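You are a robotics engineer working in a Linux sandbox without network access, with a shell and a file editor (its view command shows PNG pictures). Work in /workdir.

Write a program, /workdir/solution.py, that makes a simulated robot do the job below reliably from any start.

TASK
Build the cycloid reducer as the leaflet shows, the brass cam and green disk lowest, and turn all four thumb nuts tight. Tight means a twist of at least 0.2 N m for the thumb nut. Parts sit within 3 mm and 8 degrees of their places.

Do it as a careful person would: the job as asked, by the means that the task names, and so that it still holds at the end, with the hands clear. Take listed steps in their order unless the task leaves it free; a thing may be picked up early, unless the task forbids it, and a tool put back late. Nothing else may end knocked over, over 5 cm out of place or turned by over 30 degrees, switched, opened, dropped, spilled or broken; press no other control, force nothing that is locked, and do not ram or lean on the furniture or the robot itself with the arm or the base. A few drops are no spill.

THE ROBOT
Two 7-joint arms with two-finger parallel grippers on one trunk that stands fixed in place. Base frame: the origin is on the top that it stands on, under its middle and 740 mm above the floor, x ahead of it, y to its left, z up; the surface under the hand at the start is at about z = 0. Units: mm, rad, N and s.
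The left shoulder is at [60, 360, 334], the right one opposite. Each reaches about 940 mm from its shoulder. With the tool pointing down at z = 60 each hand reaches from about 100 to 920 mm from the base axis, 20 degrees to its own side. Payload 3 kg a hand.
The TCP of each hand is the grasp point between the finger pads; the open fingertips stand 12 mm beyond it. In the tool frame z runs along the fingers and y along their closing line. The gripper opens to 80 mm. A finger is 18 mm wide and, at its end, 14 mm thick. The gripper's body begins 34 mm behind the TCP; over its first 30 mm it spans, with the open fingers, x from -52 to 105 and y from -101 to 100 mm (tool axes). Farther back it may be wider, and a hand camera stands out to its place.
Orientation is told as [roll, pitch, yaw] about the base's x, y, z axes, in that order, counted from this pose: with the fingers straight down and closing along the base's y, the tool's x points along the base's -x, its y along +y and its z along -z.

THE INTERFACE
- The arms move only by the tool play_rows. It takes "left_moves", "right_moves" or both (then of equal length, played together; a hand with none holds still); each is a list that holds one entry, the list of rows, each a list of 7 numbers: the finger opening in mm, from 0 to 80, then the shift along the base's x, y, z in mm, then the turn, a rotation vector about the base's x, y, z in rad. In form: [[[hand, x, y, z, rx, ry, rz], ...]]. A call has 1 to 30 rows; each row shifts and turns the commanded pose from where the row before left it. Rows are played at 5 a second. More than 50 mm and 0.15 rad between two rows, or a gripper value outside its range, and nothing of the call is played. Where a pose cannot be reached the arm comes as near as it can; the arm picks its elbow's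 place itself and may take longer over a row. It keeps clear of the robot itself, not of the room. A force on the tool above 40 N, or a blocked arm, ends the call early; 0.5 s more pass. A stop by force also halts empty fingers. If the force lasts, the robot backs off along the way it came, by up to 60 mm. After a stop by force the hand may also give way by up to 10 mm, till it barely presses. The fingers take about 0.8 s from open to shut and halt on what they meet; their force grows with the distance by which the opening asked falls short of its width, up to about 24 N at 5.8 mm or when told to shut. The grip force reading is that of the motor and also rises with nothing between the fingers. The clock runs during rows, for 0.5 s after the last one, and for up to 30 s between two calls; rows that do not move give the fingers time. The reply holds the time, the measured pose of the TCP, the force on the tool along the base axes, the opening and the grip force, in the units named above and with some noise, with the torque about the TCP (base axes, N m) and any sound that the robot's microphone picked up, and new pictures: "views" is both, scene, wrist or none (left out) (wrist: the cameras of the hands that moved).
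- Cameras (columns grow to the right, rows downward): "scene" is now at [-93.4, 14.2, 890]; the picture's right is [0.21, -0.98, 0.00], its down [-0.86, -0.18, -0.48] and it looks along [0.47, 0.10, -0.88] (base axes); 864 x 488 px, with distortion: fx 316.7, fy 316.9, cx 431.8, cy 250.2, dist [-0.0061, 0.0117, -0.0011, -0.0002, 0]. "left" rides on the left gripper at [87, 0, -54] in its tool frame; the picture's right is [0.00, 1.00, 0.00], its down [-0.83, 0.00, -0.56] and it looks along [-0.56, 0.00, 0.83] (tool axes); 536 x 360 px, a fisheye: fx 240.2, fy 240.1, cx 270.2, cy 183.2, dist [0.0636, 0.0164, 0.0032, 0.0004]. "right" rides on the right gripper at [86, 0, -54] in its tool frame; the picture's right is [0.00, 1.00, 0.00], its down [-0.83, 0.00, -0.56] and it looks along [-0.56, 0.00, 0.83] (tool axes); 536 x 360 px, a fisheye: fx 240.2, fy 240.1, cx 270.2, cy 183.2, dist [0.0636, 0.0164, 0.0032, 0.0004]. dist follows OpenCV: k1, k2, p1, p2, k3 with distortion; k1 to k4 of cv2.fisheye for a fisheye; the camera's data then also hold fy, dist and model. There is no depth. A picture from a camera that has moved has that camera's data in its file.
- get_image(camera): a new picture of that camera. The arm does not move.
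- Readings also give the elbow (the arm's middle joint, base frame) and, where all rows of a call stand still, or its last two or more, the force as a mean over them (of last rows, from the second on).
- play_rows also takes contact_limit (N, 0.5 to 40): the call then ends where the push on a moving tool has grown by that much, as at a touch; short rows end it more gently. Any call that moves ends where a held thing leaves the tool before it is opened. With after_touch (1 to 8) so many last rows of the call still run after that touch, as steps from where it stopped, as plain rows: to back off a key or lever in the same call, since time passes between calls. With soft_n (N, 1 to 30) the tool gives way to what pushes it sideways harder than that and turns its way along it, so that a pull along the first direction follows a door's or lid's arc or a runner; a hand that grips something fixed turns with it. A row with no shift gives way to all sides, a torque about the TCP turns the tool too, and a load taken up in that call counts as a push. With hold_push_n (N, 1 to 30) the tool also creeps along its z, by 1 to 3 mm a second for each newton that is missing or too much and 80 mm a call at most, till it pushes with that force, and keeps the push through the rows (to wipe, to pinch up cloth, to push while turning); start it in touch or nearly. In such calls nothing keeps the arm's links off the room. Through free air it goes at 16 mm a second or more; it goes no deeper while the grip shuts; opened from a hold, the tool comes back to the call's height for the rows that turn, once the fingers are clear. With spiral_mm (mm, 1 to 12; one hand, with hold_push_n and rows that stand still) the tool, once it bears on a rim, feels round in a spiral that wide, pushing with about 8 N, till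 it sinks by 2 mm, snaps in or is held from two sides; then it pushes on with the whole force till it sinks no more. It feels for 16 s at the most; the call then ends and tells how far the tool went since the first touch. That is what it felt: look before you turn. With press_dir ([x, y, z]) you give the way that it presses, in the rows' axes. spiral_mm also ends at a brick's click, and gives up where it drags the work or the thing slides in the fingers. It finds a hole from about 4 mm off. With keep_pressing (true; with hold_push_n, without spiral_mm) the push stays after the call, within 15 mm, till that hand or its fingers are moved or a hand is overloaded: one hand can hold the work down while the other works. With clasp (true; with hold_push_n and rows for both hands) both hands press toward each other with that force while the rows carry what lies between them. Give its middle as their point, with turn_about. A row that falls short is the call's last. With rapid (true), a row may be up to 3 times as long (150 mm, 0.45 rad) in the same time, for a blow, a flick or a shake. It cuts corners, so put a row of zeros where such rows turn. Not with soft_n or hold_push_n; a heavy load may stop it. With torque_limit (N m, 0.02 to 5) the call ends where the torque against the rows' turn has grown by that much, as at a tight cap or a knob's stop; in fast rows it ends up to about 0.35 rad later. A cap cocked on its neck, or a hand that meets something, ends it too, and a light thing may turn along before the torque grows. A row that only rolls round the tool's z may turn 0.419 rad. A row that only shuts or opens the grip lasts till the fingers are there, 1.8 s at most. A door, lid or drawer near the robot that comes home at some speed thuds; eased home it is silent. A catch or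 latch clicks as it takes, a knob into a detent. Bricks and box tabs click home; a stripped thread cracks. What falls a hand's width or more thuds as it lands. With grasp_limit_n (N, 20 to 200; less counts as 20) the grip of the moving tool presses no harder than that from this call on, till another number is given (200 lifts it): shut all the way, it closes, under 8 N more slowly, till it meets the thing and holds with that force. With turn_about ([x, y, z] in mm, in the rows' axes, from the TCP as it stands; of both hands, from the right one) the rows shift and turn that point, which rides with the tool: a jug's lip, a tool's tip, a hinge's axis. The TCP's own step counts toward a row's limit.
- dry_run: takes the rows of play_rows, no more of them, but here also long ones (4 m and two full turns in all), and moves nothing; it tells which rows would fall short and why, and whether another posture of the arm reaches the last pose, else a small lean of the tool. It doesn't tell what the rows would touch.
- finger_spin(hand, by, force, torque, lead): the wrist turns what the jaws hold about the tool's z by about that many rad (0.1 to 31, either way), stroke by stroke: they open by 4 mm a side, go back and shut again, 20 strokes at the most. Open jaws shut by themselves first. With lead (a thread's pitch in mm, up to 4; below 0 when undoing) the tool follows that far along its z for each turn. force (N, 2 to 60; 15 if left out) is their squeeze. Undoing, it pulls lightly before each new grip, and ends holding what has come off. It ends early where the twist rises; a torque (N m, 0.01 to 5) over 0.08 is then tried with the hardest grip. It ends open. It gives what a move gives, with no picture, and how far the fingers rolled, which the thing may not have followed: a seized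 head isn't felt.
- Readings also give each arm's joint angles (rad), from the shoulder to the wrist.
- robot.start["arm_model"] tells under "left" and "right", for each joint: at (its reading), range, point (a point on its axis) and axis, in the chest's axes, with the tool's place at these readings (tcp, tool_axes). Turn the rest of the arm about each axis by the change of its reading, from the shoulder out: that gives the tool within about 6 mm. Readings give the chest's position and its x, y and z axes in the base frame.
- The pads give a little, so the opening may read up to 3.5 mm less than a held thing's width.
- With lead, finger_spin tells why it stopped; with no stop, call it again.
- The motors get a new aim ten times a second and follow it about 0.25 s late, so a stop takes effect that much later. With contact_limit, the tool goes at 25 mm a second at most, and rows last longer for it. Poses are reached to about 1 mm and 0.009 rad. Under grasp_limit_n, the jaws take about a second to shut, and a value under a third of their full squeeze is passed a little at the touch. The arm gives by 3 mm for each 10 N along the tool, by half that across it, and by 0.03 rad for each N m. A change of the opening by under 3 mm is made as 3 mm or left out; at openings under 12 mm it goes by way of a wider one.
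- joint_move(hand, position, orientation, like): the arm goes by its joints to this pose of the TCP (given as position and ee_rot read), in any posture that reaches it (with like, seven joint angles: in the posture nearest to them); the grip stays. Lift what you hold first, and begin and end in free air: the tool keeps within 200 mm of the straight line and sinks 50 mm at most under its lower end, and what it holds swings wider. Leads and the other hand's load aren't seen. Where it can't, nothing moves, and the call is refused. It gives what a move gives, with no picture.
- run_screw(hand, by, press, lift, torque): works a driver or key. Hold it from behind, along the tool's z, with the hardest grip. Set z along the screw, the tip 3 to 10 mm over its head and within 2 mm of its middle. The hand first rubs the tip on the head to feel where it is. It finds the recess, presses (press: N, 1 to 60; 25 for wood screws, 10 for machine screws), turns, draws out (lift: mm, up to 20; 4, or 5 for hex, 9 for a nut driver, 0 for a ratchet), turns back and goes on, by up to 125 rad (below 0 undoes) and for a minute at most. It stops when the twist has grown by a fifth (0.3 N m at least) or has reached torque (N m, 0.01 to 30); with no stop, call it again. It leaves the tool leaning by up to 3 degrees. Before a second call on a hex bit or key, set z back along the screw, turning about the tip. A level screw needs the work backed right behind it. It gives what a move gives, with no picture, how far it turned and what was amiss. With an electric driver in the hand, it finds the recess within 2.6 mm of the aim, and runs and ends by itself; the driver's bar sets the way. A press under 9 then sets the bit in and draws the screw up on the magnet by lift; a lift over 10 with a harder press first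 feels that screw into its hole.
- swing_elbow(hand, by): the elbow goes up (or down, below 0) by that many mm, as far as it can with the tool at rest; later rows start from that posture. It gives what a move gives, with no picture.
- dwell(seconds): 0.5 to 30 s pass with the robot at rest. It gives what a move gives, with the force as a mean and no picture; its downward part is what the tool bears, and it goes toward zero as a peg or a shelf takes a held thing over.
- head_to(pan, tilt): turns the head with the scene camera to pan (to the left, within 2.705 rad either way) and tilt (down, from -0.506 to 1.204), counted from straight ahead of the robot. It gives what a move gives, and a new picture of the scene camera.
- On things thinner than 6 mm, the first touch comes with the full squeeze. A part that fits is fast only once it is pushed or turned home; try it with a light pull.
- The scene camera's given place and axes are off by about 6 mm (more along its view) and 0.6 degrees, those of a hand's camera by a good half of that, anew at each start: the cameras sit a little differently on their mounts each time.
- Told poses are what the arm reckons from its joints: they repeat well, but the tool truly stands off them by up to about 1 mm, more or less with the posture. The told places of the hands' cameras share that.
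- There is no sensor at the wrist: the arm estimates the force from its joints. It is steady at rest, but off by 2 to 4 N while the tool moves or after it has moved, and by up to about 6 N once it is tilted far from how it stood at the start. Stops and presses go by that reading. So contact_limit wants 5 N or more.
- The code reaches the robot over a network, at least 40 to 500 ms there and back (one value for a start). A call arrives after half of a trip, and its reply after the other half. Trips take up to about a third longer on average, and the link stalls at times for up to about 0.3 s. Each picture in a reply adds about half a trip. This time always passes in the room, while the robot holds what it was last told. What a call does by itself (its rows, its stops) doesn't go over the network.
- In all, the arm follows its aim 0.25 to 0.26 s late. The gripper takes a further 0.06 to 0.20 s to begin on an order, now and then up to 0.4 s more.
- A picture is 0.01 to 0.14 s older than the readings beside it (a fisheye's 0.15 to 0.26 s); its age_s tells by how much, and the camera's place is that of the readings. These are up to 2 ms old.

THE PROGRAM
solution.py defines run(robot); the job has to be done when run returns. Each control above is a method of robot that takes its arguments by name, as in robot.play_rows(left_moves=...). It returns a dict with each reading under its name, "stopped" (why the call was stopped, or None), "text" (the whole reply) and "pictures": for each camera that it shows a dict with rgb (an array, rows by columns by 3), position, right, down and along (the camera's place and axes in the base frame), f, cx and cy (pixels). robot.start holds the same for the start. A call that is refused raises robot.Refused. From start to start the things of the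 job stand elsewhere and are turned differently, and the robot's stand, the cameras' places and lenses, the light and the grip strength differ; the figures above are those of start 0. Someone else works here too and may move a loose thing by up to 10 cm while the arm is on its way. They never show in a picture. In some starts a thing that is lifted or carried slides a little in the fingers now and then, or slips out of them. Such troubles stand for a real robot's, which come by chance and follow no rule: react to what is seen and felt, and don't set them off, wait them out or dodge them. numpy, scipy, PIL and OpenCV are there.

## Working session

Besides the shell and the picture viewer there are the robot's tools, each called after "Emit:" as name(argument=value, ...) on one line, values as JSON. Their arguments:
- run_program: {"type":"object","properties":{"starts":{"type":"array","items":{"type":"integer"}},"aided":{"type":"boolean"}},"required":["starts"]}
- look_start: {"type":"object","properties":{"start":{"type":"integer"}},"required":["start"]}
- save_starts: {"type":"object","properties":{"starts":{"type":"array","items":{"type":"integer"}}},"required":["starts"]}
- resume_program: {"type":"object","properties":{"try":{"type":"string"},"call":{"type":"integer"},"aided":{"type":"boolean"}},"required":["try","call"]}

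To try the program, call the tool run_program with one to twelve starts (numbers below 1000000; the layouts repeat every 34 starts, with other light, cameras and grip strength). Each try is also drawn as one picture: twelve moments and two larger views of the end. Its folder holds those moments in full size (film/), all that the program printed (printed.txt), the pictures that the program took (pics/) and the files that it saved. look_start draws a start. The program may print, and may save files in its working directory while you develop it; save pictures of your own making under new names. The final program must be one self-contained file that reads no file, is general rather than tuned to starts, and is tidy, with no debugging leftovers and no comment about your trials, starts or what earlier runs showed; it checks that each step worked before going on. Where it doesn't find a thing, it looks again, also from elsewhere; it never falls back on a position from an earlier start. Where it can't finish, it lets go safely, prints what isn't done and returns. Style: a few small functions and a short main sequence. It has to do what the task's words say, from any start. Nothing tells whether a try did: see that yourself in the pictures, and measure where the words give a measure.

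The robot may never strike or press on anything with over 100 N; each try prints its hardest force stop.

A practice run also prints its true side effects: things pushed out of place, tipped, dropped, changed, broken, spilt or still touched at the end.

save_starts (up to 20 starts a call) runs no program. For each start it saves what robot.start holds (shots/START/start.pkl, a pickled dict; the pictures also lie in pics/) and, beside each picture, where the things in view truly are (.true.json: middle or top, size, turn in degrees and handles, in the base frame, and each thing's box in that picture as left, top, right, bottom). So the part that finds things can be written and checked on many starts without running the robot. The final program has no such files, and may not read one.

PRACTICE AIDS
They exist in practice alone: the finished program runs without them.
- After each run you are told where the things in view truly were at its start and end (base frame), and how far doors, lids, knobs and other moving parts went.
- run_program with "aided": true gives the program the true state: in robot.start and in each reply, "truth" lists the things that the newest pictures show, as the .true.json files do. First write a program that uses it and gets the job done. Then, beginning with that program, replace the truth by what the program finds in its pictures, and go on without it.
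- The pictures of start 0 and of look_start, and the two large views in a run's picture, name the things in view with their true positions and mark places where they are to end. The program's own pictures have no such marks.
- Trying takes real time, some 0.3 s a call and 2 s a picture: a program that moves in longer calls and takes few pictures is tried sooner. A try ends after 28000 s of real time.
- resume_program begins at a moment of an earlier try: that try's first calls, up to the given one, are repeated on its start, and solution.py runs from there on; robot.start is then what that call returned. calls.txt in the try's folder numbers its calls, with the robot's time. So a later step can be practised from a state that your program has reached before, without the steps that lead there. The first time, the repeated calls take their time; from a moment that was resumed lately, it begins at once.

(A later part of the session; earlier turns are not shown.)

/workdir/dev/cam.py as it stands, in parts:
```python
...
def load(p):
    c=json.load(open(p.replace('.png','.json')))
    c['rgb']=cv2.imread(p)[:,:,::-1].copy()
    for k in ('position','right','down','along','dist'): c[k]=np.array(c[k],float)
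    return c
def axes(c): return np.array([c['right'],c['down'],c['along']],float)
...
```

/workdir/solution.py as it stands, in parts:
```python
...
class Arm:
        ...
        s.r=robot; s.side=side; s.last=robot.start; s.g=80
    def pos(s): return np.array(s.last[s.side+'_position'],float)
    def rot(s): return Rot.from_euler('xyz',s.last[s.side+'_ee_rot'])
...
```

View /workdir/pics/a.png

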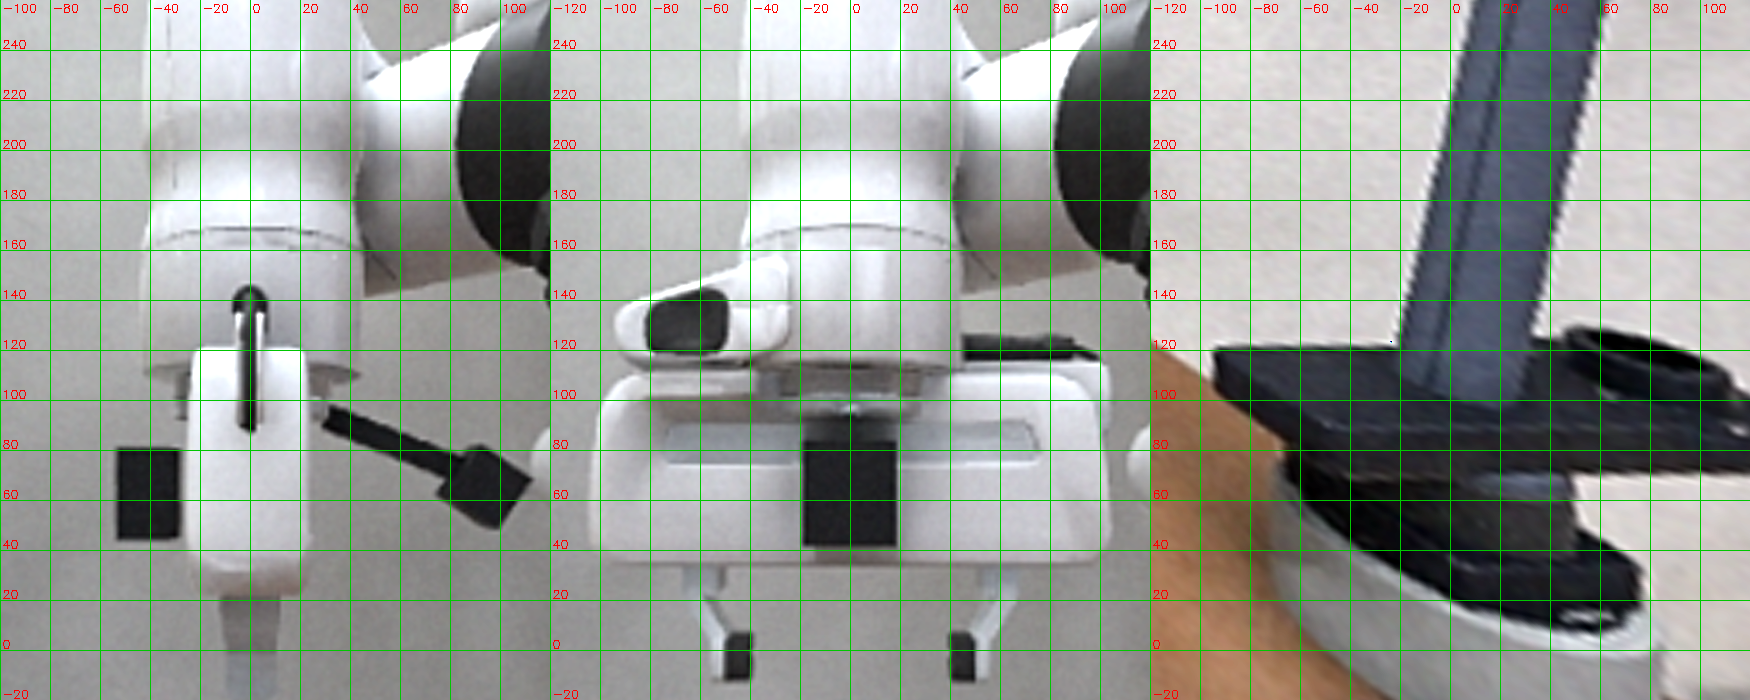

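```bash
cd /workdir
cat > dev/p1_model.py <<'EOF'
"""Builds the cycloid reducer of the leaflet with two arms. Lengths are in mm, poses are 4 x 4 matrices."""
from functools import lru_cache

import cv2
import numpy as np
from numpy import cos, pi, sin
from numpy.linalg import inv, norm
from scipy.spatial.transform import Rotation


class Failed(Exception):
    """A step did not work out."""


# ---------------------------------------------------------------- poses

def pose(x=0.0, y=0.0, z=0.0, yaw=0.0, pitch=0.0, roll=0.0):
    T = np.eye(4)
    T[:3, :3] = Rotation.from_euler("xyz", (roll, pitch, yaw)).as_matrix()
    T[:3, 3] = x, y, z
    return T


def motion(step):
    """The pose that shifts by step[:3] and turns by the rotation vector step[3:]."""
    T = np.eye(4)
    T[:3, :3] = Rotation.from_rotvec(step[3:]).as_matrix()
    T[:3, 3] = step[:3]
    return T


def step_of(T):
    return np.r_[T[:3, 3], Rotation.from_matrix(T[:3, :3]).as_rotvec()]


def step_between(A, B):
    """Shift and turn from pose A to pose B, along the robot's axes."""
    return np.r_[B[:3, 3] - A[:3, 3], Rotation.from_matrix(B[:3, :3] @ A[:3, :3].T).as_rotvec()]


def apply(T, points):
    return points @ T[:3, :3].T + T[:3, 3]


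def raised(T, height):
    return pose(z=height) @ T


def yaw_of(T):
    return np.arctan2(T[1, 0], T[0, 0])


def apart(A, B):
    """Distance of two poses as seen from above."""
    return norm(A[:2, 3] - B[:2, 3])


def wrap(angle, period=2 * pi):
    return (angle + period / 2) % period - period / 2


def grid(*axes):
    return np.stack(np.meshgrid(*axes, indexing="ij"), -1).reshape(-1, len(axes))


DOWN = np.diag([-1.0, 1.0, -1.0, 1.0])  # the tool's axes with the fingers straight down


# ---------------------------------------------------------------- shapes
# A plane figure is a function of (x, y): the distance to its outline, below zero inside.

def disc(radius, x0=0.0):
    return lambda x, y: np.hypot(x - x0, y) - radius


def slab(half_x, half_y, corner=0.0, x0=0.0):
    def figure(x, y):
        a, b = abs(x - x0) - half_x + corner, abs(y) - half_y + corner
        return np.hypot(np.maximum(a, 0), np.maximum(b, 0)) + np.minimum(np.maximum(a, b), 0) - corner
    return figure


def around(count, figure, phase=0.0):
    """The figure repeated count times round the origin."""
    def repeated(x, y):
        radius, angle = np.hypot(x, y), wrap(np.arctan2(y, x) - phase, 2 * pi / count)
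        return figure(radius * cos(angle), radius * sin(angle))
    return repeated


def lobes(mean, *heights, count, phase=0.0):
    def figure(x, y):
        angle = count * (np.arctan2(y, x) - phase)
        return np.hypot(x, y) - mean - sum(h * cos((k + 1) * angle) for k, h in enumerate(heights))
    return figure


def union(*figures):
    return lambda x, y: np.minimum.reduce([f(x, y) for f in figures])


def cut(figure, *holes):
    return lambda x, y: np.maximum(figure(x, y), -union(*holes)(x, y))


def keyed(radius, flat, x0=0.0, side=1):
    """A circle with a flat on its +x (side 1) or -x (side -1) side."""
    return lambda x, y: np.maximum(np.hypot(x - x0, y) - radius, side * (x - x0) - flat)


@lru_cache(None)
def outline(figure, radius):
    """Points about 1 mm apart on the figure's outline, their normals and the index of each one's successor."""
    line = np.arange(-radius - 1, radius + 1, 0.25)
    inside = (figure(line[None], line[:, None]) < 0).astype(np.uint8)
    loops = [line[c[::4, 0]] for c in cv2.findContours(inside, cv2.RETR_LIST, cv2.CHAIN_APPROX_NONE)[0]]
    starts = np.cumsum([0] + [len(loop) for loop in loops])
    successor = np.concatenate([np.roll(np.arange(a, b), -1) for a, b in zip(starts, starts[1:])])
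    xy = np.vstack(loops)
    for _ in range(3):
        value = figure(*xy.T)
        slope = np.stack([figure(*(xy + d).T) - figure(*(xy - d).T) for d in np.eye(2) * 0.01], 1) / 0.02
        xy = xy - slope * (value / np.maximum((slope ** 2).sum(1), 0.25))[:, None]
    return xy, slope / np.maximum(norm(slope, axis=1, keepdims=True), 1e-6), successor


class Shape:
    """A stack of layers (figure, bottom, top) that looks the same after a turn by `period`."""

    def __init__(self, radius, period, *layers):
        self.radius, self.period, self.layers = radius, period, layers
        self.height = max(top for _, _, top in layers)

    def distance(self, points):
        x, y, z = np.moveaxis(points, -1, 0)
        return np.minimum.reduce([np.maximum(f(x, y), np.maximum(z0 - z, z - z1)) for f, z0, z1 in self.layers])

    def hides(self, points, eye):
        """Which of the points cannot be seen from the eye through this shape."""
        rays = (eye - points) / norm(eye - points, axis=1, keepdims=True)
        rise = np.where(abs(rays[:, 2]) < 1e-6, 1e-6, rays[:, 2])
        hidden = np.zeros(len(points), bool)
        for figure, z0, z1 in self.layers:
            a, b = (np.clip((z - points[:, 2]) / rise, 0, 100) for z in (z0 + 0.1, z1 - 0.1))
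            along = a[:, None] + (b - a)[:, None] * np.linspace(0, 1, 12)
            x, y = (points[:, k, None] + along * rays[:, k, None] for k in (0, 1))
            hidden |= (a != b) & (figure(x, y).min(1) < -0.15)
        return hidden

    def edges(self, eye):
        """Points and tangents of the edges that face the eye."""
        points, tangents = [], []
        for figure, z0, z1 in self.layers:
            xy, normal, successor = outline(figure, self.radius)
            wall = ((eye[:2] - xy) * normal).sum(1)
            wall_looks_tall = wall * (z1 - z0) > 1.2e-2 * ((eye - np.c_[xy, 0 * wall + z1]) ** 2).sum(1)
            for z, face_seen in ((z1, eye[2] > z1), (z0, eye[2] < z0)):
                seen = (wall < 0) | wall_looks_tall if face_seen else wall > 0
                points.append(np.c_[xy, 0 * wall + z][seen])
                tangents.append(np.c_[-normal[:, 1], normal[:, 0], 0 * wall][seen])
            for corner in xy[(wall > 0) != (wall[successor] > 0)]:
                points.append(grid(corner[:1], corner[1:], np.arange(z0 + 2, z1 - 1.5)))
                tangents.append(np.tile([0.0, 0.0, 1.0], (len(points[-1]), 1)))
        return np.vstack(points), np.vstack(tangents)


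PLATE_TOP, RING_RADIUS, POST_RADIUS, THROW, LAYER = 78.0, 56.0, 80.6, 3.0, 9.0
LOBE = 2 * pi / 7


def cam_shape(flat_side):
    """A cam; its x axis points from the bore to its middle."""
    return Shape(15, 2 * pi, (cut(disc(14.9), keyed(5.3, 3.8, -THROW, flat_side)), 0, LAYER))


def disk_shape(lobe_phase):
    """A lobed disk; its x axis points at one of the seven holes."""
    rim = lobes(46.3, 2.9, -0.2, count=7, phase=lobe_phase)
    return Shape(50, LOBE, (cut(rim, disc(15.2), around(7, disc(9.3, 29))), 0, LAYER))


SHAPES = {
    "base": Shape(100, pi / 2,
                  (slab(69.3, 69.3, 12), 70, PLATE_TOP),
                  (around(8, disc(3.85, RING_RADIUS)), PLATE_TOP, 100),
                  (around(4, disc(6.4, POST_RADIUS), pi / 4), PLATE_TOP, 102.3),
                  (around(4, disc(2.85, POST_RADIUS), pi / 4), 102.3, 123.5)),
    "shaft": Shape(6, 2 * pi, (keyed(4.9, 3.5), 0, 17)),
    "roller": Shape(9, 0, (cut(disc(8.9), disc(4.4)), 0.3, 21.7)),
    "brass cam": cam_shape(-1),
    "green disk": disk_shape(LOBE / 2),
    "steel cam": cam_shape(1),
    "yellow disk": disk_shape(0),
    "flange": Shape(37, LOBE, (around(7, disc(6, 29)), 0, 17), (disc(37), 17, 22), (disc(19.8), 22, 49)),
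    "bearing": Shape(26, 0, (cut(disc(26), disc(20)), 0, 12)),
    "cover": Shape(90, pi / 2, (cut(union(disc(35), around(4, slab(64.5, 8.5, 8.5)),
                                          around(4, slab(89.1, 8.5, 8.5), pi / 4)),
                                    disc(26.2), around(4, disc(3.5, POST_RADIUS), pi / 4)), 0, 8)),
    "nut": Shape(13, 0, (cut(disc(12.4), disc(3.2)), 0, 12)),
}


def hand_boxes(width):
    """The hand as boxes (lower corner, upper corner) in the tool frame; the first four are the fingers."""
    w = width / 2
    return np.array([[(-9, w, -6), (9, w + 14, 12)], [(-9, -w - 14, -6), (9, -w, 12)],
                     [(-11, w + 5, -35), (11, w + 26, -6)], [(-11, -w - 26, -35), (11, -w - 5, -6)],
                     [(-21, -103, -110), (21, 103, -34)], [(-53, -17, -82), (-21, 17, -44)],
                     [(72, -16, -84), (112, 16, -47)], [(21, -8, -100), (72, 8, -68)],
                     [(-45, -45, -300), (45, 45, -80)]], float)
EOF
cat > dev/p2_vision.py <<'EOF'


# ---------------------------------------------------------------- fitting shapes to pictures

def camera_pose(picture):
    T = np.eye(4)
    T[:3] = np.column_stack([picture[key] for key in ("right", "down", "along", "position")])
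    return T


class View:
    """A picture and its camera; for a hand camera also the hand, its pose and its opening."""

    def __init__(self, picture, hand=None):
        self.picture, self.hand, self.told = picture, hand, camera_pose(picture)
        self.rgb = np.asarray(picture["rgb"], np.float32)
        self.tones = np.sqrt(self.rgb + 8)
        if hand:
            self.tool, self.width = self.told @ inv(hand.told_mount), hand.width

    @property
    def pose(self):
        return self.tool @ self.hand.mount if self.hand else self.told

    def project(self, points):
        p, k = self.picture, self.picture["dist"]
        x, y, z = np.moveaxis(apply(inv(self.pose), points), -1, 0)
        off_axis = np.hypot(x, y) + 1e-9
        if p["model"] == "fisheye":
            angle = np.arctan2(off_axis, z)
            scale = angle * np.polyval([*k[::-1], 1], angle ** 2) / off_axis
        else:
            z = np.maximum(z, 1.0)
            scale = np.polyval([k[1], k[0], 1], (off_axis / z) ** 2) / z
        return np.stack([p["f"] * x * scale + p["cx"], p["fy"] * y * scale + p["cy"]], -1)

    def shows(self, points, things=()):
        """Which points lie in the picture, hidden neither by the hand nor by the things (shape, pose)."""
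        uv, (rows, columns) = self.project(points), self.rgb.shape[:2]
        seen = ((uv > 4) & (uv < (columns - 5, rows - 5))).all(1)
        if self.hand:
            seen &= norm(uv - (self.picture["cx"], self.picture["cy"]), axis=1) < 0.52 * columns
            eye = self.hand.mount[:3, 3]
            rays = apply(inv(self.tool), points) - eye + 1e-9
            for low, high in hand_boxes(self.width)[:5]:
                a, b = (low - 0.7 - eye) / rays, (high + 0.7 - eye) / rays
                enter = np.minimum(a, b).max(1)
                seen &= ~((enter < np.maximum(a, b).min(1)) & (enter > 0) & (enter < 1))
        for shape, T in things:
            seen[seen] = ~shape.hides(apply(inv(T), points[seen]), apply(inv(T), self.pose[:3, 3]))
        return seen

    def edges(self, shape, T, others=()):
        """The shape's visible edge points and tangents, in its own frame."""
        points, tangents = shape.edges(apply(inv(T), self.pose[:3, 3]))
        seen = self.shows(apply(T, points), [(shape, T), *others])
        return points[seen], tangents[seen]

    def normals(self, points, tangents, T):
        uv = self.project(apply(T, points))
        along = self.project(apply(T, points + 0.05 * tangents)) - uv
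        return uv, along[:, ::-1] * (1, -1) / (norm(along, axis=1, keepdims=True) + 1e-9)


def sample(image, uv):
    uv = np.asarray(uv, np.float32)
    return cv2.remap(image, uv[..., 0], uv[..., 1], cv2.INTER_LINEAR)


def nearest_edges(view, uv, normal, reach):
    """For each point the offset (pixels) along its normal to the likeliest edge, and that edge's contrast."""
    offsets = np.arange(-reach - 1.5, reach + 1.6, 0.5)
    lines = uv[:, None] + offsets[:, None] * normal[:, None]
    along = (normal[:, ::-1] * (1, -1))[:, None]
    profile = sum(sample(view.tones, lines + k * along) for k in (-1, 0, 1)) / 3
    contrast = norm(profile[:, 2:] - profile[:, :-2], axis=-1)
    before, here, after = contrast[:, :-2], contrast[:, 1:-1], contrast[:, 2:]
    merit = (here > before) * (here >= after) * np.sqrt(here) * np.exp(-0.5 * (offsets[2:-2] / reach) ** 2)
    best = np.arange(len(uv)), merit.argmax(1)
    a, b, c = before[best], here[best], after[best]
    return offsets[2:-2][best[1]] + 0.25 * (a - c) / np.minimum(a - 2 * b + c, -1e-6), b * (merit[best] > 0)


def edge_terms(view, points, tangents, T, reach):
    """Normal equations for the step of T that lays the edges on the picture's, and which edges match already."""
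    if len(points) == 0:
        return np.zeros((6, 6)), np.zeros(6), np.zeros(0, bool)
    uv, normal = view.normals(points, tangents, T)
    offset, contrast = nearest_edges(view, uv, normal, reach)
    slope = np.stack([((view.project(apply(T, points + d)) - uv) * normal).sum(1) for d in np.eye(3) * 0.01], 1) / 0.01
    jacobian = np.c_[slope, np.cross(points, slope)]
    weight = np.clip(contrast - 0.2, 0, 1) / (1 + (offset / (0.4 * reach)) ** 2) ** 2
    return jacobian.T @ (jacobian * weight[:, None]), jacobian.T @ (weight * offset), \
        (abs(offset) < 0.9) & (contrast > 0.3)


def fit(shape, guess, views, spread, others=(), reaches=(4, 3, 2, 1.5, 1.5)):
    """The pose near guess (within spread: three shifts, three turns) that fits the views, and the matching share."""
    T, stiffness = guess, 1 / np.square(spread)
    for reach in reaches:
        terms = [edge_terms(view, *view.edges(shape, T, others), T, reach) for view in views]
        pull = sum(t[1] for t in terms) - stiffness * step_of(inv(guess) @ T)
        T = T @ motion(np.linalg.solve(sum(t[0] for t in terms) + np.diag(stiffness), pull))
    matches = np.concatenate([t[2] for t in terms])
    return T, matches.sum() / max(len(matches), 25)


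def edge_support(view, points, tangents, poses, blur):
    """For each of the poses, how strongly the picture shows edges where these would lie (0 to 1)."""
    if len(points) == 0:
        return np.zeros(len(poses))
    dx, dy = (cv2.Sobel(view.tones, cv2.CV_32F, *d, scale=0.125) for d in ((1, 0), (0, 1)))
    tensor = cv2.GaussianBlur(np.dstack([(dx * dx).sum(2), (dx * dy).sum(2), (dy * dy).sum(2)]), (0, 0), blur)
    thin = 1 + len(points) // 400
    points, tangents, poses = points[::thin], tangents[::thin], np.asarray(poses)
    uv, ahead = (view.project(p @ poses[:, :3, :3].transpose(0, 2, 1) + poses[:, None, :3, 3])
                 for p in (points, points + 0.05 * tangents))
    tx, ty = np.moveaxis(ahead - uv, -1, 0)
    xx, xy, yy = np.moveaxis(sample(tensor, uv), -1, 0)
    across = (xx * ty * ty - 2 * xy * tx * ty + yy * tx * tx) / (tx * tx + ty * ty + 1e-12)
    return ((2 * across - xx - yy) / (xx + yy + 0.15)).mean(1)


def best_pose(shape, poses, views, others=(), blur=1.0):
    """Of poses that lie close together, the one whose edges the views support most."""
    middle = poses[len(poses) // 2]
    support = sum(edge_support(view, *view.edges(shape, middle, others), poses, blur) for view in views)
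    return poses[int(np.argmax(support))]


def nearby(T, shift, shift_step, turn=0.0, turn_step=1.0):
    """Poses round T: shifted along its x and y, turned about its z."""
    shifts, turns = (np.linspace(-a, a, 2 * int(round(a / b)) + 1) for a, b in ((shift, shift_step), (turn, turn_step)))
    return [T @ pose(x, y, 0, yaw) for x, y, yaw in grid(shifts, shifts, turns)]


def pad_edges(width):
    """Points and tangents of the finger pads' clear edges, in the tool frame."""
    corners = np.array([(8.9, 0.5, 10.3), (8.9, 9.2, 10.3), (8.9, 9.4, -4.7), (8.9, 8.2, -4.9), (-8.9, 8.4, -4.7),
                        (-8.9, 0.3, -4.6)]) + (0, width / 2, 0)
    shares = np.linspace(0.15, 0.85, 12)[:, None]
    sides = [(corners[k] * (1, s, 1), corners[k + 1] * (1, s, 1)) for k in (0, 1, 3, 4) for s in (1, -1)]
    return (np.vstack([a + shares * (b - a) for a, b in sides]),
            np.vstack([np.tile((b - a) / norm(b - a), (len(shares), 1)) for a, b in sides]))


def fit_mount_to_pads(hand, views, search):
    """Shifts the camera on the hand until the finger pads lie where its pictures show them."""
    steps = [motion(np.r_[hand.mount[:3, :2] @ uv, 0, 0, 0]) for uv in grid(*[np.arange(-search, search + 0.1, 0.7)] * 2)]
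    support = sum(edge_support(v, *pad_edges(v.width), [v.tool @ s for s in steps], 1.5) for v in views)
    hand.mount = inv(steps[int(np.argmax(support))]) @ hand.mount
    for reach in (6, 4, 3, 2, 2):
        terms = [edge_terms(v, *pad_edges(v.width), v.tool, reach) for v in views]
        shift = np.linalg.solve(sum(t[0] for t in terms)[:3, :3] + 0.01 * np.eye(3), sum(t[1] for t in terms)[:3])
        hand.mount = pose(*-shift) @ hand.mount
    return np.mean([t[2] for t in terms])
EOF
cat > dev/t_pads.py <<'EOF'
import pickle,sys
exec(open('dev/p1_model.py').read()+open('dev/p2_vision.py').read())
np.set_printoptions(precision=2,suppress=True,linewidth=170)
class H: pass
def mkhand(d,s):
    h=H(); m=d['arm_model'][s]; T=np.eye(4); T[:3,:3]=np.array(m['tool_axes']).T; T[:3,3]=np.array(m['tcp'])+(0,0,334)
    h.told_mount=inv(T)@camera_pose(d['pictures'][s]); h.mount=h.told_mount.copy(); h.width=d[s+'_gripper_width']; return h
if __name__=='__main__':
  A=[]
  for n in range(34):
    d=pickle.load(open(f'shots/{n}/start.pkl','rb')); out=[]
    for s in ('left','right'):
        h=mkhand(d,s); v=View(d['pictures'][s],h); q=fit_mount_to_pads(h,[v],9)
        out+=[h.told_mount[:3,3],h.mount[:3,3]-h.told_mount[:3,3],round(q,2)]; A.append(out[-2])
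    if n<12: print(n,*out,d['pictures']['left']['rgb'].shape,d['pictures']['left']['f'],d['pictures']['scene']['f'],d['pictures']['scene']['rgb'].shape)
  print(np.mean(A,0),np.std(A,0),np.abs(A).max(0))
EOF
time python3 dev/t_pads.py
```

```text
0 [ 86.94  -0.68 -53.7 ] [ 0.47 -2.27 -0.02] 1.0 [ 86.31   0.19 -53.68] [-3.56 -2.7  -2.66] 0.6 (360, 536, 3) 240.2 316.7 (488, 864, 3)
1 [ 86.37  -0.44 -53.64] [-1.37  6.7  -0.67] 0.46 [ 86.79   0.39 -53.81] [2.39 0.47 0.01] 1.0 (360, 536, 3) 240.2 325.0 (488, 864, 3)
2 [ 87.61   0.2  -53.68] [-2.29 -1.93 -0.78] 1.0 [ 86.32  -0.04 -54.03] [ 0.79  1.89 -1.74] 0.59 (360, 536, 3) 240.2 414.2 (488, 864, 3)
3 [ 85.52   0.09 -53.47] [-2.21 -0.38  3.1 ] 0.95 [ 86.69  -0.1  -53.81] [-0.1   3.79 -1.28] 0.59 (360, 536, 3) 240.2 370.0 (488, 864, 3)
4 [ 87.24  -0.11 -53.53] [ 3.81 -5.79  3.17] 0.4 [ 86.46   0.02 -53.67] [ 2.53 -0.64 -0.39] 1.0 (360, 536, 3) 240.2 302.4 (488, 864, 3)
5 [ 85.93  -0.53 -53.76] [-0.7   3.89 -0.94] 0.46 [ 86.79   0.27 -54.11] [-1.03  1.56  2.97] 1.0 (360, 536, 3) 240.2 308.9 (488, 864, 3)
6 [ 86.12   0.75 -53.57] [ 2.96 -0.93 -2.45] 1.0 [ 86.98   0.07 -53.53] [-4.43  0.37 -0.46] 0.91 (360, 536, 3) 240.2 403.1 (488, 864, 3)
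7 [ 86.74  -0.46 -53.63] [ 5.89 -2.79  4.57] 0.41 [ 86.32   0.29 -53.87] [-1.32  1.52  4.89] 0.88 (360, 536, 3) 240.2 352.6 (488, 864, 3)
8 [ 87.04  -0.51 -53.5 ] [-1.46 -1.17  5.77] 0.98 [ 86.43   0.23 -53.76] [-2.45 -0.96  3.6 ] 1.0 (360, 536, 3) 240.2 359.2 (488, 864, 3)
9 [ 87.15  -0.6  -53.72] [-0.6  -1.7  -0.96] 0.99 [ 86.22   0.3  -54.17] [ 0.43 -1.79  1.92] 1.0 (360, 536, 3) 240.2 385.6 (488, 864, 3)
10 [ 87.22   1.06 -53.87] [ 0.44 -4.49 -2.47] 1.0 [ 86.3   -0.01 -53.86] [ 0.76  1.1  -1.67] 1.0 (360, 536, 3) 240.2 385.7 (488, 864, 3)
11 [ 87.21   1.09 -53.48] [-1.23 -0.63 -1.61] 1.0 [ 86.26  -0.06 -53.86] [ 1.11 -0.31  0.43] 0.98 (360, 536, 3) 240.2 313.0 (488, 864, 3)
[ 0.1  -0.34  0.92] [2.25 2.63 2.48] [5.89 6.7  6.29]
real	0m2.863s
user	0m2.636s
sys	0m0.273s
```

```bash
cd /workdir; python3 - <<'EOF'
s=open('dev/p2_vision.py').read()
s=s.replace("""    steps = [motion(np.r_[hand.mount[:3, :2] @ uv, 0, 0, 0]) for uv in grid(*[np.arange(-search, search + 0.1, 0.7)] * 2)]
""","""    steps = [pose(*shift) for shift in grid(*[np.arange(-search, search + 0.1)] * 3)]
""")
s=s.replace("for reach in (6, 4, 3, 2, 2):\n        terms = [edge_terms(v, *pad","for reach in (4, 3, 2, 2):\n        terms = [edge_terms(v, *pad")
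open('dev/p2_vision.py','w').write(s)
EOF
sed -i 's/if n<12: print.*/print(n,out[2],out[5],end=" | ")/' dev/t_pads.py; time python3 dev/t_pads.py
```

```text
0 1.0 0.99 | 1 0.75 1.0 | 2 1.0 0.94 | 3 0.95 1.0 | 4 1.0 1.0 | 5 1.0 1.0 | 6 1.0 0.88 | 7 0.94 0.88 | 8 1.0 1.0 | 9 0.99 1.0 | 10 1.0 1.0 | 11 1.0 1.0 | 12 0.76 0.99 | 13 0.86 0.92 | 14 1.0 1.0 | 15 0.96 0.92 | 16 1.0 1.0 | 17 1.0 1.0 | 18 1.0 0.76 | 19 1.0 0.99 | 20 0.94 0.95 | 21 0.95 0.91 | 22 0.89 0.77 | 23 1.0 1.0 | 24 1.0 0.95 | 25 0.76 1.0 | 26 1.0 1.0 | 27 0.94 0.99 | 28 1.0 0.88 | 29 0.98 1.0 | 30 1.0 1.0 | 31 1.0 1.0 | 32 0.96 1.0 | 33 0.94 0.81 | [ 0.32 -0.2   0.68] [2.81 2.2  3.48] [7.14 5.25 9.07]
real	0m13.808s
user	0m13.115s
sys	0m1.025s
```

```bash
cd /workdir; sed -i 's/np.arange(-search, search + 0.1)\] \* 3/np.linspace(-search, search, 17)] * 3/' dev/p2_vision.py
sed -i 's/^from scipy.spatial/from scipy.optimize import least_squares\nfrom scipy.spatial/' dev/p1_model.py
cat > dev/p3_hand.py <<'EOF'


# ---------------------------------------------------------------- moving

def rows_along(poses, width, pace=40.0, turn=0.14):
    """Rows that lead through the poses, each at most pace mm and turn rad long."""
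    rows = []
    for A, B in zip(poses, poses[1:]):
        step = step_between(A, B)
        count = int(max(1, np.ceil(norm(step[:3]) / pace), np.ceil(norm(step[3:]) / turn)))
        rows += [[float(width), *(step / count).tolist()]] * count
    return rows


class Hand:
    """One arm with its gripper and camera."""

    def __init__(self, robot, side):
        self.robot, self.side, self.reading, self.aim = robot, side, robot.start, 80.0
        model = robot.start["arm_model"][side]
        tool = pose(*np.add(model["tcp"], robot.start["chest position"]))
        tool[:3, :3] = np.transpose(model["tool_axes"])
        self.told_mount = inv(tool) @ camera_pose(robot.start["pictures"][side])
        self.mount = self.told_mount.copy()
        self.shoulder = np.array(model["point"][0][:2])

    @property
    def tool(self):
        return pose(*self.read("position"), *self.read("ee_rot")[::-1]) @ DOWN

    @property
    def width(self):
        return self.read("gripper_width")

    def read(self, name):
        return self.reading[f"{self.side}_{name}"]

    def play(self, rows, **options):
        """Plays the rows; tells why they were stopped, if they were."""
        for first in range(0, len(rows), 30):
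            self.reading = self.robot.play_rows(**{f"{self.side}_moves": [rows[first:first + 30]]}, **options)
            if self.reading["stopped"]:
                return self.reading["stopped"]
        return None

    def rest(self, count):
        return [[float(self.aim), 0, 0, 0, 0, 0, 0]] * count

    def move(self, *poses, pace=40.0, rest=1, **options):
        return self.play(rows_along([self.tool, *poses], self.aim, pace) + self.rest(rest), **options)

    def settle(self, goal, tolerance=0.2):
        """Takes out what the arm falls short of the goal."""
        for _ in range(4):
            error = step_between(self.tool, goal)
            if norm(error[:2]) < tolerance and abs(error[2]) < 2 * tolerance and norm(error[3:]) < 0.006:
                return
            self.move(goal)

    def grip(self, width):
        self.aim = float(np.clip(width, 0, 80))
        self.play(self.rest(4))

    def look(self):
        self.play(self.rest(2), views="wrist")
        return View(self.reading["pictures"][self.side], self)


def viewpoint(hand, target, distance, yaw, pitch=0.0):
    """The tool pose from which the hand's camera looks at the target point."""
    turned = pose(yaw=yaw, pitch=pitch) @ DOWN
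    return pose(*(target - apply(turned @ hand.mount, np.array([0, 0, distance])))) @ turned


FREE = (5, 5, 5, 0.03, 0.03, 0.05)


def calibrate(hand, views, base):
    """Finds how the camera truly sits on the hand from views of the base; gives the base's pose."""
    fit_mount_to_pads(hand, views[:1], 10)
    in_camera = []
    for view in views:
        base = best_pose(SHAPES["base"], nearby(base, 12, 2, 0.09, 0.03), [view], blur=2)
        found, match = fit(SHAPES["base"], base, [view], FREE, reaches=(7, 6, 5, 4, 3, 2, 1.5, 1.5))
        print('  cal',hand.side,round(match,2),step_of(found).round(3))
        if match > 0.6:
            in_camera.append((view.tool, inv(view.pose) @ found))
    if len(in_camera) < 2:
        raise Failed("the base is not seen clearly")

    def errors(x):
        mount, level = hand.mount @ motion(x[:6]), base @ pose(*x[6:])
        steps = [step_of(inv(level) @ tool @ mount @ seen) / (0.4, 0.4, 0.4, 0.001, 0.001, 0.001) for tool, seen in in_camera]
        return np.r_[np.ravel(steps), apply(mount @ inv(hand.mount), np.array([0, 0, 2.0])) - (0, 0, 2.0)]

    x = least_squares(errors, np.zeros(10), loss="soft_l1", x_scale="jac").x
    hand.mount = hand.mount @ motion(x[:6])
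    print('  before pads',hand.mount[:3,3].round(2), np.abs(errors(x)).max())
    fit_mount_to_pads(hand, views, 1)
    print('  he',step_of(inv(hand.told_mount)@hand.mount).round(4),hand.mount[:3,3].round(2),step_of(base @ pose(*x[6:])).round(3))
    return base @ pose(*x[6:])
EOF
cat > dev/build.sh <<'EOF'
#!/bin/bash
# usage: dev/build.sh [extra files]  -> solution.py
cd /workdir; cat dev/p[0-9]_*.py "$@" > solution.py; python3 -m py_compile solution.py
EOF
chmod +x dev/build.sh
cat > dev/x1.py <<'EOF'

np.set_printoptions(precision=2,suppress=True,linewidth=170)
LEVEL=(5,5,3,0.003,0.003,0.2)
def st(h,msg=''):
    print(msg,'pos',h.read('position'),'rot',h.read('ee_rot'),'F',h.read('contact_force'),'w',h.width,'g',h.read('finger_force'),h.reading['stopped'])
def run(robot):
    L=Hand(robot,'left'); R=Hand(robot,'right')
    R.move(pose(400,-350,300)@DOWN)
    L.reading=R.reading
    views=[]
    for yaw,pitch in ((0,0.15),(-0.8,0),(-1.6,0.1),(-2.4,0)):
        L.move(viewpoint(L,np.array([310,150,85.]),165,yaw,pitch)); views.append(L.look())
    base=calibrate(L,views,pose(313,147,0,0.02))
    L.move(pose(380,350,220)@DOWN)
    g=pose(354,548,100)@DOWN
    L.move(g)
    for d in ((0,0,0),(0.5,0,0),(1,0,0),(0.5,0,0),(0.5,.4,0),(0.5,0,0),(0,0,-20),(0,0,-40)):
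        t=pose(*d)@g
        for k in range(3):
            L.move(t); print(d,k,step_between(t,L.tool)*(1,1,1,1000,1000,1000))
    vs=[]
    for p in (pose(400,548,70),pose(354,548,40)):
        L.move(p@DOWN); vs.append(L.look())
    D,q=fit(SHAPES['green disk'],pose(354,548,0,np.radians(-170)),vs,LEVEL); print('disk',q,step_of(D))
    # touch the table
    L.grip(0)
    L.move(pose(440,548,60)@DOWN,pose(440,548,18)@DOWN); st(L)
    for k in range(10):
        L.play([[0,0,0,-1,0,0,0]]+L.rest(3)); st(L,k); print(L.reading.get('left_mean force'))
    L.move(pose(440,548,60)@DOWN)
    for pitch in (0.5,):
        L.move(pose(440,548,40,0,pitch)@DOWN,pose(440,548,19,0,pitch)@DOWN); st(L)
        for k in range(9):
            L.play([[0,0,0,-1,0,0,0]]+L.rest(3)); st(L,k)
        L.move(pose(440,548,60)@DOWN)
    # wedge grip
    for pitch,depth in ((0.5,4),(0.7,5),(0.3,3)):
        yaw0=yaw_of(D)+LOBE*np.round((0.0-yaw_of(D)-pi/7*3)/LOBE)
        D=pose(*D[:3,3],yaw0)
        mid=D@pose(yaw=3*pi/7)@pose(29*cos(3*pi/7))
        low=np.array([-9*cos(pitch)+0*sin(pitch),0,0])
        G=pose(pitch=pitch)@DOWN
        tip=apply(G,np.array([-9,0,12.]))
        shift=depth*(1/np.tan(pitch)-np.tan(pitch))/2
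        G=mid@pose(-tip[0]+shift,0,9-depth-tip[2])@G
        L.grip(42.5)
        L.move(raised(G,25)); L.move(raised(G,depth+2),pace=10); L.settle(raised(G,depth+2)); st(L,'above')
        L.move(G,pace=2,contact_limit=6); st(L,'in'); print('goal',G[:3,3])
        v=L.look()
        L.grip(0); st(L,'closed')
        L.move(raised(L.tool,30),pace=10); st(L,'lifted'); v=L.look()
        D2,q=fit(SHAPES['green disk'],raised(D,30),[v],FREE); print('in hand',q,step_of(inv(D)@D2)*(1,1,1,57,57,57))
        L.play(L.rest(25)); v=L.look()
        D2,q=fit(SHAPES['green disk'],raised(D,30),[v],FREE); print('in hand',q,step_of(inv(D)@D2)*(1,1,1,57,57,57))
        L.move(raised(G,0.5),pace=5,contact_limit=6); L.grip(42.5); L.move(raised(G,30),pace=10)
        v=L.look(); D=best_pose(SHAPES['green disk'],nearby(D,8,1,.2,.04),[v]); D,q=fit(SHAPES['green disk'],D,[v],LEVEL); print('disk',q,step_of(D))
EOF
dev/build.sh dev/x1.py
```

```text
(no output)
```

Emit:
run_program(starts=[0], aided=true)

```text
start 0: the program ran to its end; ended at 158 s after 112 calls; force stops 0; side effects: none; picture: runs/008_start0/film.png
truly, at the start (base frame, mm): ring roller middle [474.0, -75.0, 11.0], turned -143.0 degrees; ring roller middle [381.0, 250.0, 11.0], turned 65.0 degrees; ring roller middle [483.0, -258.0, 11.0], turned 158.0 degrees; ring roller middle [174.0, -188.0, 11.0], turned 86.0 degrees; ring roller middle [186.0, 186.0, 11.0], turned -83.0 degrees; ring roller middle [138.0, 151.0, 11.0], turned 52.0 degrees; ring roller middle [202.0, 67.0, 11.0], turned -37.0 degrees; ring roller middle [514.0, 67.0, 11.0], turned 7.0 degrees; brass cam middle [202.0, 590.0, 5.0], turned 43.0 degrees; lobed disk middle [354.0, 548.0, 4.0], turned -170.0 degrees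; steel cam middle [478.0, 193.0, 5.0], turned 58.0 degrees; lobed disk middle [247.0, 388.0, 4.0], turned -9.0 degrees; output flange middle [418.0, 49.0, 25.0], turned 168.0 degrees; ball bearing middle [91.0, -165.0, 6.0], turned -36.0 degrees; spider cover middle [419.0, 356.0, 4.0], turned -168.0 degrees; thumb nut middle [262.0, -329.0, 6.0], turned -37.0 degrees
truly, at the end (base frame, mm): ring roller middle [474.0, -75.0, 11.0], turned -143.0 degrees; ring roller middle [381.0, 250.0, 11.0], turned 65.0 degrees; ring roller middle [483.0, -258.0, 11.0], turned 158.0 degrees; ring roller middle [174.0, -188.0, 11.0], turned 86.0 degrees; ring roller middle [186.0, 186.0, 11.0], turned -83.0 degrees; ring roller middle [138.0, 151.0, 11.0], turned 52.0 degrees; ring roller middle [202.0, 67.0, 11.0], turned -37.0 degrees; ring roller middle [514.0, 67.0, 11.0], turned 7.0 degrees; brass cam middle [202.0, 590.0, 5.0], turned 43.0 degrees; lobed disk middle [360.0, 523.0, 4.0], turned -161.0 degrees; steel cam middle [478.0, 193.0, 5.0], turned 58.0 degrees; lobed disk middle [247.0, 388.0, 4.0], turned -9.0 degrees; output flange middle [418.0, 49.0, 25.0], turned 168.0 degrees; ball bearing middle [91.0, -165.0, 6.0], turned -36.0 degrees; spider cover middle [419.0, 356.0, 4.0], turned -168.0 degrees; thumb nut middle [262.0, -329.0, 6.0], turned -37.0 degrees
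5.4] rot [-0.002, 0.501, 0.0] F [0.3, -2.0, 1.9] w 0.0 g 18.8 None
5 pos [441.3, 548.4, 15.4] rot [-0.002, 0.503, 0.0] F [-0.8, -2.5, 5.1] w 0.0 g 19.0 None
6 pos [441.3, 548.4, 15.4] rot [-0.002, 0.503, 0.0] F [-1.8, -2.8, 8.3] w 0.0 g 18.9 None
7 pos [441.3, 548.4, 15.4] rot [-0.002, 0.503, 0.0] F [-2.9, -3.3, 11.6] w 0.0 g 19.2 None
8 pos [441.3, 548.4, 15.4] rot [-0.002, 0.503, 0.0] F [-4.0, -3.6, 14.8] w 0.0 g 18.8 None
above pos [360.0, 548.4, 25.4] rot [-0.002, 0.503, 0.187] F [1.2, -1.5, -0.5] w 42.2 g 0.1 None
in pos [360.4, 548.9, 19.1] rot [0.0, 0.496, 0.183] F [1.8, -1.4, 2.2] w 42.5 g 0.2 None
goal [359.9  548.48  19.12]
closed pos [359.9, 548.7, 19.7] rot [0.0, 0.498, 0.183] F [0.8, -1.8, 3.9] w 39.8 g 23.7 None
lifted pos [360.1, 548.8, 37.2] rot [0.0, 0.496, 0.183] F [-0.4, -1.5, -0.8] w 0.0 g 0.0 stopped in row 3 (left hand): the held thing left the tool; the commanded pose is now the measured one
in hand 0.16971713810316139 [ 0.09  0.31 28.79 -0.98  0.32  0.17]
in hand 0.17077175697865354 [ 0.18  0.3  28.49 -0.86  0.29  0.02]
disk 0.8772782503037667 [354.65 542.53  -0.27   0.    -0.    -1.15]
above pos [363.4, 544.5, 25.1] rot [-0.005, 0.698, 0.194] F [0.4, -1.9, -1.1] w 42.5 g 0.0 None
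in pos [362.3, 544.3, 19.4] rot [-0.003, 0.698, 0.194] F [0.9, -0.4, -0.4] w 42.5 g 0.1 None
goal [362.66 544.12  18.71]
closed pos [362.7, 544.4, 19.6] rot [0.007, 0.698, 0.203] F [-0.2, -1.5, 4.2] w 39.1 g 24.4 None
lifted pos [362.0, 544.3, 48.8] rot [0.007, 0.698, 0.201] F [1.8, -1.7, -2.1] w 38.8 g 23.3 None
in hand 0.7697642163661581 [-0.36 -0.61 28.74  1.46 -0.76  0.43]
in hand 0.18661971830985916 [ 0.31  0.14 28.42  0.04  1.22 -0.01]
disk 0.26265389876880985 [359.3  547.24   0.2    0.     0.    -0.96]
above pos [364.6, 549.4, 25.6] rot [0.002, 0.297, 0.388] F [1.1, -0.8, 0.2] w 42.2 g 0.1 None
in pos [364.7, 549.6, 23.5] rot [0.002, 0.297, 0.386] F [1.6, -0.7, 0.9] w 42.2 g 0.1 stopped in row 4 (left hand): the force on the tool changed by as much as was asked; the commanded pose now lies on the row's line, as far along as the tool got
goal [364.66 549.41  20.32]
closed pos [364.6, 549.6, 23.5] rot [0.002, 0.297, 0.388] F [1.4, -0.8, 0.3] w 0.0 g 19.2 None
lifted pos [364.3, 548.8, 52.9] rot [0.002, 0.297, 0.386] F [1.3, -1.2, -1.1] w 0.0 g 18.7 None
in hand 0.13004484304932734 [ 0.18  0.07 29.85  0.16  0.31  0.17]
in hand 0.13004484304932734 [ 0.06  0.04 29.6  -0.05 -0.01  0.22]
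disk 0.21588366890380314 [360.01 547.42   1.68  -0.    -0.    -0.98]
```

```bash
cd /workdir; head -52 runs/008_start0/printed.txt | cut -c1-130; cat > dev/sheet.py <<'EOF'
import cv2,glob,sys,numpy as np
# sheet.py run first last cols [scale] [x0 y0 x1 y1]
fs=sorted(glob.glob(f'runs/{sys.argv[1]}*/pics/*.png')); fs=[f for f in fs if 'scene' not in f]
a,b,c=map(int,sys.argv[2:5]); fs=fs[a:b or None]; k=float(sys.argv[5]) if len(sys.argv)>5 else 1
box=list(map(int,sys.argv[6:10])) or [0,0,536,360]
ims=[cv2.resize(np.clip(cv2.imread(f)[box[1]:box[3],box[0]:box[2]]*1.3,0,255).astype('uint8'),None,fx=k,fy=k,interpolation=cv2.INTER_CUBIC) for f in fs]
for i,f in zip(ims,fs): cv2.putText(i,f.split('/')[-1][:-4],(5,15),0,.5,(0,255,255),1)
while len(ims)%c: ims.append(ims[0]*0)
cv2.imwrite('pics/a.png',np.vstack([np.hstack(ims[i:i+c]) for i in range(0,len(ims),c)]))
EOF
python3 dev/sheet.py 008 -12 -4 4 1.5 120 130 420 340
```

```text
  cal left 0.87 [311.09 149.15  -0.97  -0.    -0.01  -0.  ]
  cal left 0.85 [311.16 148.39  -0.55  -0.    -0.    -0.  ]
  cal left 0.87 [310.26 148.05  -0.31  -0.     0.    -0.  ]
  cal left 0.87 [309.23 148.32  -0.53  -0.     0.    -0.  ]
  before pads [ 87.55  -4.76 -54.26] 16.054703878426594
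  he [-3.97  0.19 -0.2   0.    0.01 -0.01] [ 86.99  -4.55 -54.08] [310.1  149.18  -0.44   0.     0.     0.01]
(0, 0, 0) 0 [ 0.    0.3  -0.2   5.   -3.   -1.99]
(0, 0, 0) 1 [ 0.5  -0.5   0.9  -5.    3.    0.01]
(0, 0, 0) 2 [ 0.1   0.2  -0.4  -5.    3.   -1.99]
(0.5, 0, 0) 0 [-0.5   0.1  -0.4   5.   -4.    0.01]
(0.5, 0, 0) 1 [ 0.2  -0.8   0.4   5.   -4.   -1.99]
(0.5, 0, 0) 2 [ 0.1   0.5   0.6  -5.02  3.98  9.01]
(1, 0, 0) 0 [ 0.1   0.3  -0.6  -5.    3.   -1.99]
(1, 0, 0) 1 [ 0.1   0.2   0.3   5.   -4.    0.01]
(1, 0, 0) 2 [ 0.3  -0.8   0.    5.   -4.    0.01]
(0.5, 0, 0) 0 [-0.3   0.    0.4  -5.    3.    0.01]
(0.5, 0, 0) 1 [-0.4  -0.1  -0.8  -5.    3.    0.01]
(0.5, 0, 0) 2 [ 0.5   0.    0.2   5.   -4.   -1.99]
(0.5, 0.4, 0) 0 [-0.8   0.5  -0.1   3.    5.   -0.01]
(0.5, 0.4, 0) 1 [ 0.5  -0.1   0.   -3.   -5.   -2.01]
(0.5, 0.4, 0) 2 [ 0.5 -0.3 -0.1  2.   2.  -0. ]
(0.5, 0, 0) 0 [-0.6  0.1  0.1  2.   2.  -0. ]
(0.5, 0, 0) 1 [ 0.5 -0.1 -0.2  2.   2.  -0. ]
(0.5, 0, 0) 2 [-0.5 -0.2 -0.2 -7.   0.   0. ]
(0, 0, -20) 0 [ 0.3  0.5  0.   0.  -3.   2. ]
(0, 0, -20) 1 [ 0.1  0.5  0.1  0.  -3.   2. ]
(0, 0, -20) 2 [-0.3 -0.7  0.2 -2.   3.   2. ]
(0, 0, -40) 0 [-0.6   0.1   0.    5.    1.99 -5.  ]
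(0, 0, -40) 1 [ 1.  -0.1 -0.3 -4.   2.   2. ]
(0, 0, -40) 2 [ 0.2   0.1   0.   -1.99 -7.    1.99]
disk 0.6931521170935703 [353.15 547.21  -0.73   0.01  -0.    -2.96]
 pos [439.4, 548.0, 17.7] rot [0.007, -0.003, 0.005] F [-0.1, -0.4, 0.4] w 0.0 g 18.7 None
0 pos [440.3, 548.1, 16.7] rot [0.007, -0.003, 0.005] F [-0.3, -0.1, 0.4] w 0.0 g 19.4 None
[-0.24, -0.05, 0.31]
1 pos [440.3, 548.1, 15.9] rot [0.007, -0.003, 0.005] F [-0.3, -0.3, 0.4] w 0.0 g 18.9 None
[-0.22, -0.24, 0.47]
2 pos [440.2, 548.1, 14.7] rot [0.007, -0.003, 0.005] F [-0.1, 0.1, 0.4] w 0.0 g 19.0 None
[-0.06, 0.04, 0.35]
3 pos [440.2, 548.2, 13.8] rot [0.007, -0.003, 0.005] F [0.0, 0.0, 0.1] w 0.0 g 19.0 None
[0.04, 0.01, 0.15]
4 pos [440.4, 548.1, 12.6] rot [0.007, -0.003, 0.005] F [0.1, -0.2, 0.3] w 0.0 g 19.3 None
[0.04, -0.31, 0.29]
5 pos [440.3, 548.1, 12.5] rot [0.005, -0.003, 0.005] F [-0.6, -0.6, 3.0] w 0.0 g 19.2 None
[-0.7, -0.62, 2.96]
6 pos [440.3, 548.1, 12.5] rot [0.005, -0.003, 0.005] F [-1.7, -0.9, 5.8] w 0.0 g 18.3 None
[-1.56, -1.0, 5.67]
7 pos [440.3, 548.1, 12.5] rot [0.005, -0.002, 0.005] F [-2.4, -1.5, 8.6] w 0.0 g 18.7 None
[-2.38, -1.4, 8.39]
8 pos [440.3, 548.1, 12.5] rot [0.005, -0.002, 0.005] F [-2.4, -1.5, 8.6] w 0.0 g 18.4 None
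[-2.43, -1.42, 8.55]
9 pos [440.3, 548.1, 12.5] rot [0.004, -0.002, 0.005] F [-3.2, -1.8, 11.3] w 0.0 g 18.6 None
[-3.2, -1.84, 11.27]
```

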